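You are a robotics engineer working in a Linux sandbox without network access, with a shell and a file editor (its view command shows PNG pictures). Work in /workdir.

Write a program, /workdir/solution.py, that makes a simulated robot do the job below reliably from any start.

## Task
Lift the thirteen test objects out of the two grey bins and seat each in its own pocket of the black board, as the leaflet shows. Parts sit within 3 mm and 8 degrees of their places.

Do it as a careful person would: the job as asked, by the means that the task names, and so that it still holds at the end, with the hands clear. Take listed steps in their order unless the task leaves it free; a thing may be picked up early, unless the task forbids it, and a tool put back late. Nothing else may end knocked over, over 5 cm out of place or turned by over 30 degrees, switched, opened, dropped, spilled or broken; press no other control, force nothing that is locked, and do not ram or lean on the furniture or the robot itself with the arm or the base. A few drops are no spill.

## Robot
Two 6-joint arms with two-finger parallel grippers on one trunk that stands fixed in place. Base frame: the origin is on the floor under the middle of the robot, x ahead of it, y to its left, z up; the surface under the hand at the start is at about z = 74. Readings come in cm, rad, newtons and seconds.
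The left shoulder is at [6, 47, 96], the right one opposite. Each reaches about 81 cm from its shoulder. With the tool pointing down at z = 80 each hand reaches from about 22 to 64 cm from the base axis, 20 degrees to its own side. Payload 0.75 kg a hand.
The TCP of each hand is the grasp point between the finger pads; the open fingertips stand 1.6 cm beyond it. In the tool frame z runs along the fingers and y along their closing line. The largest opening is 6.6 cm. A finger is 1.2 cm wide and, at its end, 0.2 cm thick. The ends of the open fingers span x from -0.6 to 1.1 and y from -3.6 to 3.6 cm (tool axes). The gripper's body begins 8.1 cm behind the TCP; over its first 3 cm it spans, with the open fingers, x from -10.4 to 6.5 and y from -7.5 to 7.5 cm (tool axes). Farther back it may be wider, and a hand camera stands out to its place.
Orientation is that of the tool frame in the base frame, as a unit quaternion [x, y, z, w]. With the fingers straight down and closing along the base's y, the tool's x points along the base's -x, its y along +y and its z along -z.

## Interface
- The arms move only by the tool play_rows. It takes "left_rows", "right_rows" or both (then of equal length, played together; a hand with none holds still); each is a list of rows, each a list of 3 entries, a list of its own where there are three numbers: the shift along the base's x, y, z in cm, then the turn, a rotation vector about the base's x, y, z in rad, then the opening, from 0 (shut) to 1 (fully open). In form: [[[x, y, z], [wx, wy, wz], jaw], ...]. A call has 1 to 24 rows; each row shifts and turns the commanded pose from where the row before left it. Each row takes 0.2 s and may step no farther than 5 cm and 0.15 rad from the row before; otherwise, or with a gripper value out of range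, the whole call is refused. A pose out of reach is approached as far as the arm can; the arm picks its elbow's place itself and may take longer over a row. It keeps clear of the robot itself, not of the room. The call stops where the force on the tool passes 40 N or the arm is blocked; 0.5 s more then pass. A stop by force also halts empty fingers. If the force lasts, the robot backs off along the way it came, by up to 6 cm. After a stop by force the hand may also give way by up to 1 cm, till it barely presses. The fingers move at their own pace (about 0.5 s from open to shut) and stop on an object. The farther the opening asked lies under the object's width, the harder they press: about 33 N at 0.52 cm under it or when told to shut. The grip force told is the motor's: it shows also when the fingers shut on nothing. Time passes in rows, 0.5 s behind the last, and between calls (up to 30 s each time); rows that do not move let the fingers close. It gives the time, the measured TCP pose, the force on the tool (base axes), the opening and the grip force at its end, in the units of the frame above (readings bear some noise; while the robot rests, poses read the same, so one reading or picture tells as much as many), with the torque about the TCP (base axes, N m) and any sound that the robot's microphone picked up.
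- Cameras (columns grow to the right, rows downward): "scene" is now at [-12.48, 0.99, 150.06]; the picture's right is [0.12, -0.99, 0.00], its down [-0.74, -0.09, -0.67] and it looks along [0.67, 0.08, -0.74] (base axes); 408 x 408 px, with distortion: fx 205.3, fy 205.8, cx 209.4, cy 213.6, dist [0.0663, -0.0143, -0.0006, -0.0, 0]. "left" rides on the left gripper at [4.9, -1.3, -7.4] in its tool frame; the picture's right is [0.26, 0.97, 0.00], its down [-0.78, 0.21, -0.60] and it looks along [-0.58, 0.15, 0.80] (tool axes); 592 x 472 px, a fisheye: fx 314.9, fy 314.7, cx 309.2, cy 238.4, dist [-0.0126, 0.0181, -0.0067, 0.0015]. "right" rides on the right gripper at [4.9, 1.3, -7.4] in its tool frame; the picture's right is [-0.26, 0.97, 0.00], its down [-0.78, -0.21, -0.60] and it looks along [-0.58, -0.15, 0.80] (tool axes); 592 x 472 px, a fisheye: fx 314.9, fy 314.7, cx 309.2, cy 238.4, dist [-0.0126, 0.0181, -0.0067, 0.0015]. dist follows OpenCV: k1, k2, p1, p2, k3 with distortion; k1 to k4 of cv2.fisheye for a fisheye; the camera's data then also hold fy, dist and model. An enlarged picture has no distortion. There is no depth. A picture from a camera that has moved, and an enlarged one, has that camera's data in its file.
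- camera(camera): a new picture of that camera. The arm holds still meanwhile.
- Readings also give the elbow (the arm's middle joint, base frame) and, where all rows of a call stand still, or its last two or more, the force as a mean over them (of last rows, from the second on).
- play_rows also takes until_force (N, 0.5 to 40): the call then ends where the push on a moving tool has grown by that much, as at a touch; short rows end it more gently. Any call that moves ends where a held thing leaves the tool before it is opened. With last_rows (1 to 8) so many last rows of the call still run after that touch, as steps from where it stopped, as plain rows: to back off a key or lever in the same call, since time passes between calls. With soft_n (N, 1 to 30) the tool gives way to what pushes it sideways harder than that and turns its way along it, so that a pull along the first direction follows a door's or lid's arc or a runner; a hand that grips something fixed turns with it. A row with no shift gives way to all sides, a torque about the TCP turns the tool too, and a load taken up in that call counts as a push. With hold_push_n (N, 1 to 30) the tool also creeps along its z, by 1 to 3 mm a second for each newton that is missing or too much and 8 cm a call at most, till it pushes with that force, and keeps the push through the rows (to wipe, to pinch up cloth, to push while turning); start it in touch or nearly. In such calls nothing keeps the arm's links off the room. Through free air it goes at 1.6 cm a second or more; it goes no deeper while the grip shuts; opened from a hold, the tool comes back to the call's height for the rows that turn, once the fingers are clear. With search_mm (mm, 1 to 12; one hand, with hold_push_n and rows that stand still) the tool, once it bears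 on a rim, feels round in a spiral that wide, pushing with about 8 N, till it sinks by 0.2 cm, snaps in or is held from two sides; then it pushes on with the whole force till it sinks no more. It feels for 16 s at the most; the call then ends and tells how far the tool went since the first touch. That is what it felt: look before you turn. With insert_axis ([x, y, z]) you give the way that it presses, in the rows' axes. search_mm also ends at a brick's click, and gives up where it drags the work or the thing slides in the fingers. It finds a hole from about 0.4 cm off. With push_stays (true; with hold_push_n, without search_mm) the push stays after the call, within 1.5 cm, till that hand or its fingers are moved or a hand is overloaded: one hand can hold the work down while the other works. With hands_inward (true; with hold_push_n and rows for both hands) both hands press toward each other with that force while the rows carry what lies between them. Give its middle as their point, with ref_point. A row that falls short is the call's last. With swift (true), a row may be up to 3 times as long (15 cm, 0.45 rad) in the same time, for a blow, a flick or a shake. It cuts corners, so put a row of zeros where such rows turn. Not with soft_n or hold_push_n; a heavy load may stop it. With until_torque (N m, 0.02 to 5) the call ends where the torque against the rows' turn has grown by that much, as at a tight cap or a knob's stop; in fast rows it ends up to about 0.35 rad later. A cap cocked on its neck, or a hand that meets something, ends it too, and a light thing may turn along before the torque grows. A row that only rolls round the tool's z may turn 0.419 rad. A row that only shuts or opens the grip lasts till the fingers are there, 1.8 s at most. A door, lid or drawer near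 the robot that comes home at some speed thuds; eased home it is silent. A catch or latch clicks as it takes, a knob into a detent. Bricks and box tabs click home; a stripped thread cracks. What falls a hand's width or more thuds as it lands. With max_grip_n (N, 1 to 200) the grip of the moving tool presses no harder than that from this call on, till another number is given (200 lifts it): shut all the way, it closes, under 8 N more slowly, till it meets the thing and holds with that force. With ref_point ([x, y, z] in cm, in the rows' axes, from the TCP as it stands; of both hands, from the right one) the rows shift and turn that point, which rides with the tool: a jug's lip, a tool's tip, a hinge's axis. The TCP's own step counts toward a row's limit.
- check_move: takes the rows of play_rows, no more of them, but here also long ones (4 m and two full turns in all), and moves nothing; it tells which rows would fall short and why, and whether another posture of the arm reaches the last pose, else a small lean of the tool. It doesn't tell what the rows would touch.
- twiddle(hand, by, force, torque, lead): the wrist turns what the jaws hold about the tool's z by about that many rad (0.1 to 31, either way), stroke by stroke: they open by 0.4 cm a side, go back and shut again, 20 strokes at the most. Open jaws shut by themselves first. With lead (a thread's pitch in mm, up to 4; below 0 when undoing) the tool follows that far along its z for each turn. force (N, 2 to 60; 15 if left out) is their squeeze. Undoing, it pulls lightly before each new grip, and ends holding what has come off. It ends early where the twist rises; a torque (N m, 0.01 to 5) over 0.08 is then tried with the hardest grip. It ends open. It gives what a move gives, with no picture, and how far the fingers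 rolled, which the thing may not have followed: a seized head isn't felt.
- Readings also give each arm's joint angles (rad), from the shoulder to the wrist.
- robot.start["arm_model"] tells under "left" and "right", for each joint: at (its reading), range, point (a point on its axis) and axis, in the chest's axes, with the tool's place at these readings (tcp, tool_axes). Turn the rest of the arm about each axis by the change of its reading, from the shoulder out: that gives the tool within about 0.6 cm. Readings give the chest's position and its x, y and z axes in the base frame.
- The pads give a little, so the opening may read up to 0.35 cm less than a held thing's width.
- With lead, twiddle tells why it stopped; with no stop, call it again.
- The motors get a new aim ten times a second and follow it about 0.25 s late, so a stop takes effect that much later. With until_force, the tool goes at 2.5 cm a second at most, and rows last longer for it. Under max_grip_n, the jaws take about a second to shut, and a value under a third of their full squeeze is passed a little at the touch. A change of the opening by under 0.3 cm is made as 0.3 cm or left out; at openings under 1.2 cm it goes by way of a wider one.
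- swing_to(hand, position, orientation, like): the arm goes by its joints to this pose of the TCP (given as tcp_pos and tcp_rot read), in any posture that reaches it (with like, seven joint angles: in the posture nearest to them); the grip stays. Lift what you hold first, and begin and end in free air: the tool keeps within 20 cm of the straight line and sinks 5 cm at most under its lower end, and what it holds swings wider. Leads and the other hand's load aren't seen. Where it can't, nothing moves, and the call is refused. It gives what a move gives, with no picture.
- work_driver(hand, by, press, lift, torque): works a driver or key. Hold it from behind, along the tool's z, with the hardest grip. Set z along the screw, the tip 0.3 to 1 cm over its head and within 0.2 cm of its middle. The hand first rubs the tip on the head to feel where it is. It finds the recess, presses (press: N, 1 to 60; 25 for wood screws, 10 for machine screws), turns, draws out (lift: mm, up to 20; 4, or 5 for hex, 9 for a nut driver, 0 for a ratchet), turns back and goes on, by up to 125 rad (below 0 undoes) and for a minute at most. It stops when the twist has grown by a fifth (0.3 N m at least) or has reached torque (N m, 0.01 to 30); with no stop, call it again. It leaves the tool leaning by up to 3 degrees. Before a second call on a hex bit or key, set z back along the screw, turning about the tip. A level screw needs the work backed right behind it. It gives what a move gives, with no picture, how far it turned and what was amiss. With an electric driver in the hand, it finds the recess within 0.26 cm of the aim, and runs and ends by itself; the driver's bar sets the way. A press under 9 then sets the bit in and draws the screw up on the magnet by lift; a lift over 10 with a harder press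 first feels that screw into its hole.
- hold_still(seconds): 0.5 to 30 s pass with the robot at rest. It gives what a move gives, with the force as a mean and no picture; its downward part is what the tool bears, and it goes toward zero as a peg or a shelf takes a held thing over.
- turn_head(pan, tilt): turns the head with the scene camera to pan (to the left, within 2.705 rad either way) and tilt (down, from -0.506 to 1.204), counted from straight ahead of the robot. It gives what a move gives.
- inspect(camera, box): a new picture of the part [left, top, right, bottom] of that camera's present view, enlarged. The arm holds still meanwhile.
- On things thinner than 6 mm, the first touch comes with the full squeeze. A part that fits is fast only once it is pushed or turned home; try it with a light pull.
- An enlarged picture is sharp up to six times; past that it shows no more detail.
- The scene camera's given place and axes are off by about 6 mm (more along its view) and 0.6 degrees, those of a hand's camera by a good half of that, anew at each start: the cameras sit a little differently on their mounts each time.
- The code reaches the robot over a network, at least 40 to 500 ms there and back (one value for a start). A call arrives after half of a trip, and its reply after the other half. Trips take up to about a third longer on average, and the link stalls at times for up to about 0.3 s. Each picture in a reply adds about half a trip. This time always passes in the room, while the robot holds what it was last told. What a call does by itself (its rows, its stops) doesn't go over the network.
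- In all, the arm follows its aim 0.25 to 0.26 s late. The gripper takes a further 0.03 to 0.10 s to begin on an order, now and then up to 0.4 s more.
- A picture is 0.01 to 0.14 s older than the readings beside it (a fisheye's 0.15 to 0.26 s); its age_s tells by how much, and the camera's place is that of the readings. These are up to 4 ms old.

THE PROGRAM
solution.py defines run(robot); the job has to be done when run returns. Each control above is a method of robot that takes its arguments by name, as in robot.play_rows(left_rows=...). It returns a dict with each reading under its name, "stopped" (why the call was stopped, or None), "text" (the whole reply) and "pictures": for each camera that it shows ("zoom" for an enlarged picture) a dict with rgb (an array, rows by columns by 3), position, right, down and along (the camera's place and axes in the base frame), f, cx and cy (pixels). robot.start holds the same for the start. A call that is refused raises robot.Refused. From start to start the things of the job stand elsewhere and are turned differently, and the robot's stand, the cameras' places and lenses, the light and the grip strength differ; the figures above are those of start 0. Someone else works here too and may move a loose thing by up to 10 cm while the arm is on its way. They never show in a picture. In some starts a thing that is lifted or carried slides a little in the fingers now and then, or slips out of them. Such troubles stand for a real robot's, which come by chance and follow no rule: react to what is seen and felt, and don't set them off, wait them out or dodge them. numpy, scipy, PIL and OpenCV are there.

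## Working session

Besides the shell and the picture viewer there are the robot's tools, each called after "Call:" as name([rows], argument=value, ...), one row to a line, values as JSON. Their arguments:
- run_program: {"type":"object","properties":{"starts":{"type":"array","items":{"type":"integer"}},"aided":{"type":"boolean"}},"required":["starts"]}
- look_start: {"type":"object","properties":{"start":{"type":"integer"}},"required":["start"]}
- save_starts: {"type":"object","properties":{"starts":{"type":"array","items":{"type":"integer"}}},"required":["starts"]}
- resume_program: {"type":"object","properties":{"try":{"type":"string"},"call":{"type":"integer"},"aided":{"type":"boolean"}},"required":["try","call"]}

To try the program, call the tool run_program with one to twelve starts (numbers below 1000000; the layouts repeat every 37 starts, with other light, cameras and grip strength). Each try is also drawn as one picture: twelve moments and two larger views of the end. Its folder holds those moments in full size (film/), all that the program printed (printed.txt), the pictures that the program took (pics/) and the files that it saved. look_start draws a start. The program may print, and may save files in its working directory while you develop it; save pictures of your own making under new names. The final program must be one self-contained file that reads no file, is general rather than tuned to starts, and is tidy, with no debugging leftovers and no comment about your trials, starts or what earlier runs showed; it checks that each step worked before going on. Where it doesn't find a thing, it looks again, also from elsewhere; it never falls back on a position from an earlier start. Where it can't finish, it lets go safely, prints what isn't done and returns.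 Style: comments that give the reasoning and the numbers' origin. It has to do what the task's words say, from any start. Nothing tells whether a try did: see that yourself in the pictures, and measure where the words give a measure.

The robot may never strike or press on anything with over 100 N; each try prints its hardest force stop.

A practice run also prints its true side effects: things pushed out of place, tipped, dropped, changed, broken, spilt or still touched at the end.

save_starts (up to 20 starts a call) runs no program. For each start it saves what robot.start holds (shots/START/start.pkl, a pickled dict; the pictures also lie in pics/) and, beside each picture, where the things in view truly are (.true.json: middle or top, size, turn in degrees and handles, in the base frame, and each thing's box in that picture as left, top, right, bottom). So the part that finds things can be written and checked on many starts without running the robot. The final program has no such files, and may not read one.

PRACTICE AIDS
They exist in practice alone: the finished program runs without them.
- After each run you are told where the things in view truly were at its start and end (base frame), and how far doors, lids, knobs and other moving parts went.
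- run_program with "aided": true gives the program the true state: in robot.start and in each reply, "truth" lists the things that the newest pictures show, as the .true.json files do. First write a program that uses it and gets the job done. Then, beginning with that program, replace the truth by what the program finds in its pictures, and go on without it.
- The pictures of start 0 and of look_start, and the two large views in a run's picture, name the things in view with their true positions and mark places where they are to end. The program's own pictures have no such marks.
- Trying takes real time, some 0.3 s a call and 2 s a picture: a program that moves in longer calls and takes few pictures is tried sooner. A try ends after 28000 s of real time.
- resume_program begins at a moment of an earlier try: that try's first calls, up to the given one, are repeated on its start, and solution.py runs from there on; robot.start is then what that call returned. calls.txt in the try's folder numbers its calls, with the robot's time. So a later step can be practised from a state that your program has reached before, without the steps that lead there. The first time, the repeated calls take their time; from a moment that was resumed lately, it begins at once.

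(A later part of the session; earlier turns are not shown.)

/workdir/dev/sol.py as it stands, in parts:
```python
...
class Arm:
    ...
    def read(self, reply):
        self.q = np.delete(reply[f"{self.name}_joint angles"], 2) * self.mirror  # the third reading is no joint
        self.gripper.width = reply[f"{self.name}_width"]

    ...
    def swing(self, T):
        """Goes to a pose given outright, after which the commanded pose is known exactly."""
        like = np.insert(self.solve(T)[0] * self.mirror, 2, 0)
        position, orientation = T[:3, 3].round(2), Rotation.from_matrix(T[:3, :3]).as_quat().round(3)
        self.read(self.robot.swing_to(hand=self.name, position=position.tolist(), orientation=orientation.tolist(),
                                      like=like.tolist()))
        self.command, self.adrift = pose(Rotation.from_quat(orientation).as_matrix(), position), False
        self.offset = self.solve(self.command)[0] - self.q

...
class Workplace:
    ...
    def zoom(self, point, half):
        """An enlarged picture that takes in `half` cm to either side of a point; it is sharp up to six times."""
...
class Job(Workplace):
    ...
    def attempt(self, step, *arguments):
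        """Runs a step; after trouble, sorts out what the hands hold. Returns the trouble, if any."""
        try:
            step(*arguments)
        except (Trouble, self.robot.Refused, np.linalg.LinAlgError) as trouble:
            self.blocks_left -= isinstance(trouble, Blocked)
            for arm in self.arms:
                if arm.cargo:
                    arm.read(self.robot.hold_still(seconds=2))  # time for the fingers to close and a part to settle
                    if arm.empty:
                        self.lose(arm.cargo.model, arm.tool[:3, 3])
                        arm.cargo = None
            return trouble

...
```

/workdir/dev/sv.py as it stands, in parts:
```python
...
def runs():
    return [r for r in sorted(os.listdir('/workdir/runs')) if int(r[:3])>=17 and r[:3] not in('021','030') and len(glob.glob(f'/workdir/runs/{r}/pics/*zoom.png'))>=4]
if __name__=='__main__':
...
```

Call:
run_program(starts=[3701,3702,3703,3706,3707,3712,3713,3714,3715,3716,3718,3719])

```text
start 3701: the program ran to its end; ended at 1126 s after 461 calls; force stops 0; side effects: none; picture: runs/040_start3701/film.png
truly, at the start (base frame, cm): cross block middle [62.0, -31.9, 76.0], turned -63.0 degrees; small skittle middle [53.3, 28.4, 77.6], turned 1.0 degrees; triangle block middle [49.9, -28.9, 76.0], turned -117.0 degrees; oval block middle [46.3, 33.0, 75.9], turned -34.0 degrees; test cube middle [60.4, -22.3, 76.0], turned -25.0 degrees; wooden spool middle [51.7, -37.3, 76.6], turned 78.0 degrees; t-shaped block middle [52.9, 34.5, 76.0], turned -90.0 degrees; wooden ball middle [65.9, 45.5, 76.5], turned -158.0 degrees; test bar middle [49.7, -22.5, 75.9], turned -19.0 degrees; steel cylinder middle [57.9, 37.9, 76.8], turned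 66.0 degrees; half-round block middle [57.0, 44.2, 76.0], turned -69.0 degrees; hexagon block middle [48.7, 44.7, 76.1], turned 31.0 degrees; rubber slab middle [55.3, -27.6, 75.8], turned -88.0 degrees
truly, at the end (base frame, cm): cross block middle [62.0, 15.6, 76.2], turned 90.0 degrees; small skittle middle [62.0, 8.6, 77.8], turned 43.0 degrees; triangle block middle [62.7, 1.5, 76.2], turned -90.0 degrees; oval block middle [61.9, -5.5, 76.1], turned -90.0 degrees; test cube middle [55.0, 19.1, 76.2], turned 0.0 degrees; wooden spool middle [55.0, 12.0, 76.8], turned 88.0 degrees; t-shaped block middle [54.2, 5.0, 76.2], turned -90.0 degrees; wooden ball middle [55.1, -2.0, 76.7], turned 154.0 degrees; test bar middle [55.1, -9.0, 76.1], turned 89.0 degrees; steel cylinder middle [47.9, 15.5, 77.0], turned 117.0 degrees; half-round block middle [48.1, 8.4, 76.2], turned -91.0 degrees; hexagon block middle [48.0, 1.4, 76.3], turned 90.0 degrees; rubber slab middle [47.9, -5.5, 76.0], turned -90.0 degrees
All thirteen parts are seated.

start 3702: the program ran to its end; ended at 974 s after 450 calls; force stops 0; side effects: none; picture: runs/040_start3702/film.png
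truly, at the start (base frame, cm): cross block middle [60.4, -37.4, 76.0], turned 39.0 degrees; small skittle middle [52.3, 22.9, 77.6], turned 101.0 degrees; triangle block middle [47.3, -33.9, 76.0], turned -130.0 degrees; oval block middle [57.4, 38.3, 75.9], turned 84.0 degrees; test cube middle [62.1, -25.5, 76.0], turned -164.0 degrees; wooden spool middle [46.4, -43.0, 76.6], turned 134.0 degrees; t-shaped block middle [47.1, 41.1, 76.0], turned 71.0 degrees; wooden ball middle [50.8, 33.7, 76.5], turned 150.0 degrees; test bar middle [55.4, -29.6, 75.9], turned 85.0 degrees; steel cylinder middle [45.1, 34.5, 76.8], turned -78.0 degrees; half-round block middle [45.7, 26.3, 76.0], turned -110.0 degrees; hexagon block middle [61.2, 27.7, 76.1], turned -17.0 degrees; rubber slab middle [53.5, -40.7, 75.8], turned 55.0 degrees
truly, at the end (base frame, cm): cross block middle [62.0, 10.5, 76.2], turned 90.0 degrees; small skittle middle [62.0, 3.6, 77.8], turned 169.0 degrees; triangle block middle [61.7, -2.9, 76.2], turned 30.0 degrees; oval block middle [61.9, -10.5, 76.1], turned 91.0 degrees; test cube middle [55.0, 14.1, 76.2], turned 0.0 degrees; wooden spool middle [55.0, 7.0, 76.8], turned 124.0 degrees; t-shaped block middle [54.2, 0.0, 76.2], turned -90.0 degrees; wooden ball middle [55.0, -6.9, 76.7], turned 168.0 degrees; test bar middle [55.1, -14.0, 76.1], turned 90.0 degrees; steel cylinder middle [47.9, 10.5, 77.0], turned -37.0 degrees; half-round block middle [48.1, 3.4, 76.2], turned -90.0 degrees; hexagon block middle [48.0, -3.6, 76.3], turned 30.0 degrees; rubber slab middle [47.9, -10.5, 76.0], turned 90.0 degrees
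All thirteen parts are seated.

start 3703: the program ran to its end; ended at 1064 s after 457 calls; force stops 0; side effects: none; picture: runs/040_start3703/film.png
truly, at the start (base frame, cm): cross block middle [49.4, -16.3, 76.0], turned 73.0 degrees; small skittle middle [62.6, 41.3, 77.6], turned 174.0 degrees; triangle block middle [51.9, -24.9, 76.0], turned -80.0 degrees; oval block middle [56.7, 45.2, 75.9], turned -112.0 degrees; test cube middle [59.8, -23.6, 76.0], turned -179.0 degrees; wooden spool middle [49.4, -31.0, 76.6], turned -81.0 degrees; t-shaped block middle [56.7, 38.2, 76.0], turned 125.0 degrees; wooden ball middle [50.1, 37.0, 76.5], turned 176.0 degrees; test bar middle [57.8, -15.7, 75.9], turned 43.0 degrees; steel cylinder middle [44.2, 36.4, 76.8], turned 115.0 degrees; half-round block middle [64.3, 34.5, 76.0], turned -20.0 degrees; hexagon block middle [50.6, 51.4, 76.1], turned 83.0 degrees; rubber slab middle [55.4, -32.3, 75.8], turned -158.0 degrees
truly, at the end (base frame, cm): cross block middle [62.1, 20.5, 76.2], turned 180.0 degrees; small skittle middle [62.0, 13.6, 77.8], turned 113.0 degrees; triangle block middle [62.7, 6.6, 76.2], turned -90.0 degrees; oval block middle [62.0, -0.5, 76.1], turned 88.0 degrees; test cube middle [55.0, 24.0, 76.2], turned 0.0 degrees; wooden spool middle [55.0, 17.1, 76.8], turned 104.0 degrees; t-shaped block middle [54.1, 9.9, 76.2], turned -90.0 degrees; wooden ball middle [55.1, 3.0, 76.7], turned 85.0 degrees; test bar middle [55.0, -4.1, 76.1], turned 90.0 degrees; steel cylinder middle [48.0, 20.5, 77.0], turned 115.0 degrees; half-round block middle [48.1, 13.5, 76.2], turned -91.0 degrees; hexagon block middle [48.1, 6.5, 76.3], turned -31.0 degrees; rubber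 slab middle [48.0, -0.5, 76.0], turned -90.0 degrees
All thirteen parts are seated.

start 3706: the program ran to its end; ended at 1059 s after 493 calls; force stops 0; side effects: none; picture: runs/040_start3706/film.png
truly, at the start (base frame, cm): cross block middle [63.9, -41.0, 76.0], turned -84.0 degrees; small skittle middle [64.1, 21.1, 77.6], turned -82.0 degrees; triangle block middle [56.1, -34.3, 76.0], turned 7.0 degrees; oval block middle [51.2, 20.9, 75.9], turned 102.0 degrees; test cube middle [56.4, -41.4, 76.0], turned 111.0 degrees; wooden spool middle [48.5, -46.1, 76.6], turned 66.0 degrees; t-shaped block middle [53.5, 28.0, 76.0], turned -59.0 degrees; wooden ball middle [53.0, 36.7, 76.5], turned 99.0 degrees; test bar middle [46.0, -29.4, 75.9], turned 120.0 degrees; steel cylinder middle [47.7, 39.0, 76.8], turned -71.0 degrees; half-round block middle [62.5, 30.0, 76.0], turned 46.0 degrees; hexagon block middle [45.0, 22.9, 76.1], turned -76.0 degrees; rubber slab middle [57.5, -47.5, 75.8], turned -158.0 degrees
truly, at the end (base frame, cm): cross block middle [62.0, 5.5, 76.2], turned 90.0 degrees; small skittle middle [62.0, -1.5, 77.8], turned -26.0 degrees; triangle block middle [62.6, -8.4, 76.2], turned -90.0 degrees; oval block middle [61.9, -15.5, 76.1], turned 91.0 degrees; test cube middle [55.0, 9.1, 76.2], turned -90.0 degrees; wooden spool middle [55.0, 2.0, 76.8], turned -175.0 degrees; t-shaped block middle [54.1, -4.9, 76.2], turned -90.0 degrees; wooden ball middle [55.0, -12.0, 76.7], turned 79.0 degrees; test bar middle [55.0, -19.1, 76.1], turned -90.0 degrees; steel cylinder middle [48.0, 5.5, 77.0], turned 20.0 degrees; half-round block middle [48.2, -1.5, 76.2], turned -90.0 degrees; hexagon block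 middle [48.0, -8.5, 76.3], turned 30.0 degrees; rubber slab middle [47.9, -15.5, 76.0], turned -90.0 degrees
All thirteen parts are seated.

start 3707: the program ran to its end; ended at 971 s after 467 calls; force stops 0; side effects: none; picture: runs/040_start3707/film.png
truly, at the start (base frame, cm): cross block middle [62.2, -26.3, 76.0], turned 159.0 degrees; small skittle middle [52.0, 34.3, 77.6], turned 105.0 degrees; triangle block middle [46.5, -18.3, 76.0], turned -86.0 degrees; oval block middle [48.8, 45.6, 75.9], turned 127.0 degrees; test cube middle [56.8, -14.7, 76.0], turned 84.0 degrees; wooden spool middle [52.8, -22.1, 76.6], turned -29.0 degrees; t-shaped block middle [62.2, 36.1, 76.0], turned -48.0 degrees; wooden ball middle [56.4, 47.2, 76.5], turned -120.0 degrees; test bar middle [45.4, -26.1, 75.9], turned -136.0 degrees; steel cylinder middle [43.7, 33.3, 76.8], turned 129.0 degrees; half-round block middle [63.3, 43.6, 76.0], turned -55.0 degrees; hexagon block middle [64.2, 50.5, 76.1], turned -56.0 degrees; rubber slab middle [53.9, -31.1, 75.8], turned 38.0 degrees
truly, at the end (base frame, cm): cross block middle [62.1, 20.6, 76.2], turned 0.0 degrees; small skittle middle [62.0, 13.5, 77.8], turned 156.0 degrees; triangle block middle [61.7, 7.1, 76.2], turned 30.0 degrees; oval block middle [61.9, -0.5, 76.1], turned 90.0 degrees; test cube middle [55.1, 24.0, 76.2], turned 180.0 degrees; wooden spool middle [55.0, 16.9, 76.8], turned -10.0 degrees; t-shaped block middle [54.3, 10.0, 76.2], turned -90.0 degrees; wooden ball middle [54.9, 3.0, 76.7], turned 141.0 degrees; test bar middle [55.0, -4.0, 76.1], turned 90.0 degrees; steel cylinder middle [48.0, 20.6, 77.0], turned 110.0 degrees; half-round block middle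 [48.1, 13.5, 76.2], turned -90.0 degrees; hexagon block middle [47.9, 6.6, 76.3], turned -90.0 degrees; rubber slab middle [48.0, -0.5, 76.0], turned 90.0 degrees
All thirteen parts are seated.

start 3712: the program ran to its end; ended at 1052 s after 508 calls; force stops 0; side effects: none; picture: runs/040_start3712/film.png
truly, at the start (base frame, cm): cross block middle [52.4, -25.3, 76.0], turned 169.0 degrees; small skittle middle [62.4, 46.1, 77.6], turned 99.0 degrees; triangle block middle [44.5, -20.8, 76.0], turned 23.0 degrees; oval block middle [53.5, 42.1, 75.9], turned 46.0 degrees; test cube middle [52.3, -18.9, 76.0], turned 134.0 degrees; wooden spool middle [48.7, -34.4, 76.6], turned -160.0 degrees; t-shaped block middle [58.1, 32.1, 76.0], turned -74.0 degrees; wooden ball middle [50.9, 35.4, 76.5], turned -3.0 degrees; test bar middle [60.3, -22.2, 75.9], turned 16.0 degrees; steel cylinder middle [44.9, 35.0, 76.8], turned -138.0 degrees; half-round block middle [64.5, 36.1, 76.0], turned 110.0 degrees; hexagon block middle [64.2, 29.5, 76.1], turned -76.0 degrees; rubber slab middle [65.1, -32.8, 75.8], turned -120.0 degrees
truly, at the end (base frame, cm): cross block middle [62.0, 15.5, 76.2], turned -90.0 degrees; small skittle middle [62.0, 8.6, 77.8], turned 29.0 degrees; triangle block middle [61.6, 2.1, 76.2], turned 30.0 degrees; oval block middle [61.9, -5.5, 76.1], turned 90.0 degrees; test cube middle [55.1, 18.9, 76.2], turned -90.0 degrees; wooden spool middle [54.9, 12.0, 76.8], turned -80.0 degrees; t-shaped block middle [54.1, 4.9, 76.2], turned -90.0 degrees; wooden ball middle [55.0, -2.0, 76.7], turned -64.0 degrees; test bar middle [55.0, -9.1, 76.1], turned 90.0 degrees; steel cylinder middle [48.0, 15.5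, 77.0], turned -119.0 degrees; half-round block middle [48.1, 8.6, 76.2], turned -90.0 degrees; hexagon block middle [48.0, 1.5, 76.3], turned -89.0 degrees; rubber slab middle [48.0, -5.6, 76.0], turned -90.0 degrees
All thirteen parts are seated.

start 3713: the program ran to its end; ended at 1109 s after 476 calls; force stops 0; side effects: none; picture: runs/040_start3713/film.png
truly, at the start (base frame, cm): cross block middle [60.0, -43.2, 76.0], turned -171.0 degrees; small skittle middle [57.8, 30.0, 77.6], turned -81.0 degrees; triangle block middle [48.7, -43.3, 76.0], turned -4.0 degrees; oval block middle [64.1, 37.1, 75.9], turned -61.0 degrees; test cube middle [58.6, -34.7, 76.0], turned -94.0 degrees; wooden spool middle [53.0, -30.6, 76.6], turned 103.0 degrees; t-shaped block middle [61.8, 20.9, 76.0], turned -148.0 degrees; wooden ball middle [51.7, 21.3, 76.5], turned -86.0 degrees; test bar middle [46.2, -28.6, 75.9], turned -157.0 degrees; steel cylinder middle [58.9, 38.6, 76.8], turned 45.0 degrees; half-round block middle [63.4, 28.7, 76.0], turned -58.0 degrees; hexagon block middle [46.0, 34.1, 76.1], turned -70.0 degrees; rubber slab middle [62.2, -27.5, 75.8], turned 3.0 degrees
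truly, at the end (base frame, cm): cross block middle [61.9, 5.5, 76.2], turned -90.0 degrees; small skittle middle [62.0, -1.5, 77.8], turned -51.0 degrees; triangle block middle [62.6, -8.6, 76.2], turned -90.0 degrees; oval block middle [61.9, -15.5, 76.1], turned -90.0 degrees; test cube middle [55.1, 9.0, 76.2], turned -91.0 degrees; wooden spool middle [54.9, 2.0, 76.8], turned 173.0 degrees; t-shaped block middle [54.2, -5.0, 76.2], turned -89.0 degrees; wooden ball middle [54.9, -12.0, 76.7], turned -70.0 degrees; test bar middle [54.9, -19.1, 76.1], turned -90.0 degrees; steel cylinder middle [48.0, 5.5, 77.0], turned 56.0 degrees; half-round block middle [48.1, -1.4, 76.2], turned -90.0 degrees; hexagon block middle [48.1, -8.5, 76.3], turned 30.0 degrees; rubber slab middle [48.0, -15.6, 76.0], turned -90.0 degrees
All thirteen parts are seated.

start 3714: the program ran to its end; ended at 1043 s after 479 calls; force stops 0; side effects: none; picture: runs/040_start3714/film.png
truly, at the start (base frame, cm): cross block middle [44.9, -29.3, 76.0], turned -143.0 degrees; small skittle middle [59.8, 31.9, 77.6], turned -170.0 degrees; triangle block middle [56.0, -29.8, 76.0], turned -103.0 degrees; oval block middle [49.0, 31.8, 75.9], turned 71.0 degrees; test cube middle [63.5, -22.3, 76.0], turned 162.0 degrees; wooden spool middle [51.0, -36.4, 76.6], turned -66.0 degrees; t-shaped block middle [59.2, 37.1, 76.0], turned 0.0 degrees; wooden ball middle [51.7, 38.8, 76.5], turned -94.0 degrees; test bar middle [48.3, -21.7, 75.9], turned 58.0 degrees; steel cylinder middle [43.6, 48.1, 76.8], turned -62.0 degrees; half-round block middle [62.6, 43.6, 76.0], turned 15.0 degrees; hexagon block middle [54.0, 46.8, 76.1], turned 73.0 degrees;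 rubber slab middle [56.8, -23.7, 75.8], turned -19.0 degrees
truly, at the end (base frame, cm): cross block middle [61.9, 15.6, 76.2], turned 0.0 degrees; small skittle middle [62.0, 8.5, 77.8], turned -130.0 degrees; triangle block middle [61.6, 1.1, 76.2], turned 150.0 degrees; oval block middle [62.1, -5.4, 76.1], turned -89.0 degrees; test cube middle [54.9, 19.0, 76.2], turned 1.0 degrees; wooden spool middle [55.0, 12.0, 76.8], turned -27.0 degrees; t-shaped block middle [54.3, 5.0, 76.2], turned -90.0 degrees; wooden ball middle [54.9, -1.9, 76.7], turned -97.0 degrees; test bar middle [55.1, -9.0, 76.1], turned 90.0 degrees; steel cylinder middle [48.0, 15.5, 77.0], turned -42.0 degrees; half-round block middle [48.1, 8.6, 76.2], turned -90.0 degrees; hexagon block middle [48.0, 1.5, 76.3], turned -31.0 degrees; rubber slab middle [47.9, -5.5, 76.0], turned 90.0 degrees
All thirteen parts are seated.

start 3715: the program ran to its end; ended at 1123 s after 523 calls; force stops 0; side effects: none; picture: runs/040_start3715/film.png
truly, at the start (base frame, cm): cross block middle [59.6, -25.2, 76.0], turned -84.0 degrees; small skittle middle [53.4, 44.8, 77.6], turned -3.0 degrees; triangle block middle [48.6, -28.9, 76.0], turned 21.0 degrees; oval block middle [54.1, 35.9, 75.9], turned -133.0 degrees; test cube middle [61.7, -19.2, 76.0], turned -108.0 degrees; wooden spool middle [49.5, -36.5, 76.6], turned -88.0 degrees; t-shaped block middle [63.7, 37.1, 76.0], turned 163.0 degrees; wooden ball middle [45.0, 30.7, 76.5], turned -68.0 degrees; test bar middle [53.5, -19.7, 75.9], turned -9.0 degrees; steel cylinder middle [43.9, 36.2, 76.8], turned 161.0 degrees; half-round block middle [61.2, 46.7, 76.0], turned 141.0 degrees; hexagon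 block middle [45.6, 43.6, 76.1], turned 157.0 degrees; rubber slab middle [61.3, -35.6, 75.8], turned -141.0 degrees
truly, at the end (base frame, cm): cross block middle [62.0, 15.5, 76.2], turned 1.0 degrees; small skittle middle [61.9, 8.5, 77.8], turned -83.0 degrees; triangle block middle [61.7, 2.1, 76.2], turned 30.0 degrees; oval block middle [62.0, -5.5, 76.1], turned 89.0 degrees; test cube middle [55.0, 19.0, 76.2], turned -90.0 degrees; wooden spool middle [55.0, 12.0, 76.8], turned -32.0 degrees; t-shaped block middle [54.3, 5.1, 76.2], turned -90.0 degrees; wooden ball middle [55.1, -2.1, 76.7], turned -109.0 degrees; test bar middle [54.9, -9.0, 76.1], turned -90.0 degrees; steel cylinder middle [48.0, 15.5, 77.0], turned 170.0 degrees; half-round block middle [48.1, 8.6, 76.2], turned -90.0 degrees; hexagon block middle [48.0, 1.5, 76.3], turned -91.0 degrees; rubber slab middle [48.0, -5.5, 76.0], turned -90.0 degrees
All thirteen parts are seated.

start 3716: the program ran to its end; ended at 951 s after 474 calls; force stops 0; side effects: none; picture: runs/040_start3716/film.png
truly, at the start (base frame, cm): cross block middle [62.7, -31.2, 76.0], turned 74.0 degrees; small skittle middle [59.7, 47.4, 77.6], turned -80.0 degrees; triangle block middle [48.8, -27.4, 76.0], turned -177.0 degrees; oval block middle [51.7, 32.2, 75.9], turned -87.0 degrees; test cube middle [54.5, -28.2, 76.0], turned 9.0 degrees; wooden spool middle [47.6, -36.0, 76.6], turned -138.0 degrees; t-shaped block middle [59.0, 34.2, 76.0], turned -82.0 degrees; wooden ball middle [44.9, 48.6, 76.5], turned -6.0 degrees; test bar middle [53.7, -19.5, 75.9], turned 146.0 degrees; steel cylinder middle [52.6, 41.0, 76.8], turned 27.0 degrees; half-round block middle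 [62.2, 40.1, 76.0], turned 25.0 degrees; hexagon block middle [51.3, 47.5, 76.1], turned -130.0 degrees; rubber slab middle [55.4, -36.6, 75.8], turned -49.0 degrees
truly, at the end (base frame, cm): cross block middle [62.0, 15.5, 76.2], turned -92.0 degrees; small skittle middle [62.0, 8.4, 77.8], turned 180.0 degrees; triangle block middle [61.6, 2.1, 76.2], turned 30.0 degrees; oval block middle [62.0, -5.5, 76.1], turned -89.0 degrees; test cube middle [55.0, 19.0, 76.2], turned 90.0 degrees; wooden spool middle [55.0, 12.0, 76.8], turned -69.0 degrees; t-shaped block middle [54.2, 4.9, 76.2], turned -90.0 degrees; wooden ball middle [54.9, -1.9, 76.7], turned -109.0 degrees; test bar middle [55.0, -9.0, 76.1], turned 90.0 degrees; steel cylinder middle [48.0, 15.5, 77.0], turned 79.0 degrees; half-round block middle [48.1, 8.5, 76.2], turned -90.0 degrees; hexagon block middle [48.0, 1.6, 76.3], turned 90.0 degrees; rubber slab middle [47.9, -5.5, 76.0], turned 90.0 degrees
All thirteen parts are seated.

start 3718: the program ran to its end; ended at 951 s after 467 calls; force stops 0; side effects: none; picture: runs/040_start3718/film.png
truly, at the start (base frame, cm): cross block middle [65.0, -36.4, 76.0], turned 98.0 degrees; small skittle middle [55.9, 40.8, 77.6], turned 152.0 degrees; triangle block middle [50.9, -32.1, 76.0], turned -168.0 degrees; oval block middle [49.5, 38.2, 75.9], turned -47.0 degrees; test cube middle [63.2, -23.6, 76.0], turned -118.0 degrees; wooden spool middle [56.4, -25.8, 76.6], turned -180.0 degrees; t-shaped block middle [52.4, 31.0, 76.0], turned -142.0 degrees; wooden ball middle [65.8, 47.0, 76.5], turned 38.0 degrees; test bar middle [48.8, -19.6, 75.9], turned -172.0 degrees; steel cylinder middle [64.4,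 39.0, 76.8], turned -144.0 degrees; half-round block middle [58.9, 34.4, 76.0], turned 102.0 degrees; hexagon block middle [51.8, 48.1, 76.1], turned 69.0 degrees; rubber slab middle [57.9, -34.5, 75.8], turned -89.0 degrees
truly, at the end (base frame, cm): cross block middle [62.0, 15.5, 76.2], turned -90.0 degrees; small skittle middle [62.0, 8.5, 77.8], turned 163.0 degrees; triangle block middle [61.6, 1.1, 76.2], turned 150.0 degrees; oval block middle [62.0, -5.5, 76.1], turned -90.0 degrees; test cube middle [55.0, 19.0, 76.2], turned 0.0 degrees; wooden spool middle [55.0, 12.0, 76.8], turned -72.0 degrees; t-shaped block middle [54.2, 4.9, 76.2], turned -91.0 degrees; wooden ball middle [54.8, -2.0, 76.7], turned -9.0 degrees; test bar middle [54.9, -9.1, 76.1], turned 90.0 degrees; steel cylinder middle [48.0, 15.4, 77.0], turned -81.0 degrees; half-round block middle [48.1, 8.5, 76.2], turned -90.0 degrees; hexagon block middle [48.0, 1.4, 76.3], turned -30.0 degrees; rubber slab middle [48.0, -5.5, 76.0], turned -90.0 degrees
All thirteen parts are seated.

start 3719: the program ran to its end; ended at 955 s after 463 calls; force stops 0; side effects: none; picture: runs/040_start3719/film.png
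truly, at the start (base frame, cm): cross block middle [59.8, -33.7, 76.0], turned -127.0 degrees; small skittle middle [63.1, 45.6, 77.6], turned -119.0 degrees; triangle block middle [49.6, -29.7, 76.0], turned -68.0 degrees; oval block middle [51.6, 40.1, 75.9], turned -175.0 degrees; test cube middle [56.0, -20.6, 76.0], turned -161.0 degrees; wooden spool middle [65.1, -19.4, 76.6], turned -92.0 degrees; t-shaped block middle [57.1, 31.4, 76.0], turned 99.0 degrees; wooden ball middle [51.5, 48.4, 76.5], turned -24.0 degrees; test bar middle [47.5, -22.1, 75.9], turned -31.0 degrees; steel cylinder middle [51.7, 34.6, 76.8], turned 32.0 degrees; half-round block middle [58.7, 38.1, 76.0], turned -152.0 degrees; hexagon block middle [45.5, 41.3, 76.1], turned 88.0 degrees; rubber slab middle [47.4, -37.7, 75.8], turned 63.0 degrees
truly, at the end (base frame, cm): cross block middle [62.0, 15.6, 76.2], turned 0.0 degrees; small skittle middle [61.9, 8.6, 77.8], turned 172.0 degrees; triangle block middle [62.6, 1.5, 76.2], turned -90.0 degrees; oval block middle [61.9, -5.5, 76.1], turned 90.0 degrees; test cube middle [55.0, 19.1, 76.2], turned -1.0 degrees; wooden spool middle [55.1, 12.0, 76.8], turned 7.0 degrees; t-shaped block middle [54.2, 5.0, 76.2], turned -88.0 degrees; wooden ball middle [54.9, -2.0, 76.7], turned -151.0 degrees; test bar middle [54.9, -9.1, 76.1], turned 90.0 degrees; steel cylinder middle [47.9, 15.5, 77.0], turned 12.0 degrees; half-round block middle [48.1, 8.6, 76.2], turned -90.0 degrees; hexagon block middle [48.0, 1.5, 76.3], turned 30.0 degrees; rubber slab middle [48.0, -5.5, 76.0], turned 90.0 degrees
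All thirteen parts are seated.
```

```bash
cd /workdir; cat > dev/endpic.py <<'E'
import glob,cv2,numpy as np,sys
ims=[]
for r in sorted(glob.glob(f'/workdir/runs/{sys.argv[1]}_*')):
    c=open(r+'/calls.txt').read()
    print(r[-13:],'hold_still',c.count('hold_still'),'inspect',c.count('inspect'),'swing',c.count('swing_to'),'|',open(r+'/printed.txt').read().strip()[:150])
    im=cv2.imread(sorted(glob.glob(r+'/pics/*zoom.png'))[-1]); h,w=im.shape[:2]
    im=cv2.resize(im[int(.17*h):int(.8*h)],(400,250),interpolation=cv2.INTER_AREA)
    im=(255*(im/255.)**0.75).astype(np.uint8)
    cv2.putText(im,r.split('_')[-1],(4,16),0,0.55,(255,255,255),2); ims.append(im)
while len(ims)%3: ims.append(0*ims[0])
cv2.imwrite(f'/workdir/dev/end{sys.argv[1]}.png',np.vstack([np.hstack(ims[i:i+3]) for i in range(0,len(ims),3)]))
E
python dev/endpic.py 040
```

```text
040_start3701 hold_still 0 inspect 5 swing 2 | All thirteen parts are seated.
040_start3702 hold_still 0 inspect 5 swing 2 | All thirteen parts are seated.
040_start3703 hold_still 0 inspect 5 swing 2 | All thirteen parts are seated.
040_start3706 hold_still 0 inspect 5 swing 2 | All thirteen parts are seated.
040_start3707 hold_still 0 inspect 5 swing 2 | All thirteen parts are seated.
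040_start3712 hold_still 0 inspect 5 swing 2 | All thirteen parts are seated.
040_start3713 hold_still 0 inspect 5 swing 2 | All thirteen parts are seated.
040_start3714 hold_still 0 inspect 5 swing 2 | All thirteen parts are seated.
040_start3715 hold_still 0 inspect 5 swing 2 | All thirteen parts are seated.
040_start3716 hold_still 0 inspect 5 swing 2 | All thirteen parts are seated.
040_start3718 hold_still 0 inspect 5 swing 2 | All thirteen parts are seated.
040_start3719 hold_still 0 inspect 5 swing 2 | All thirteen parts are seated.
```

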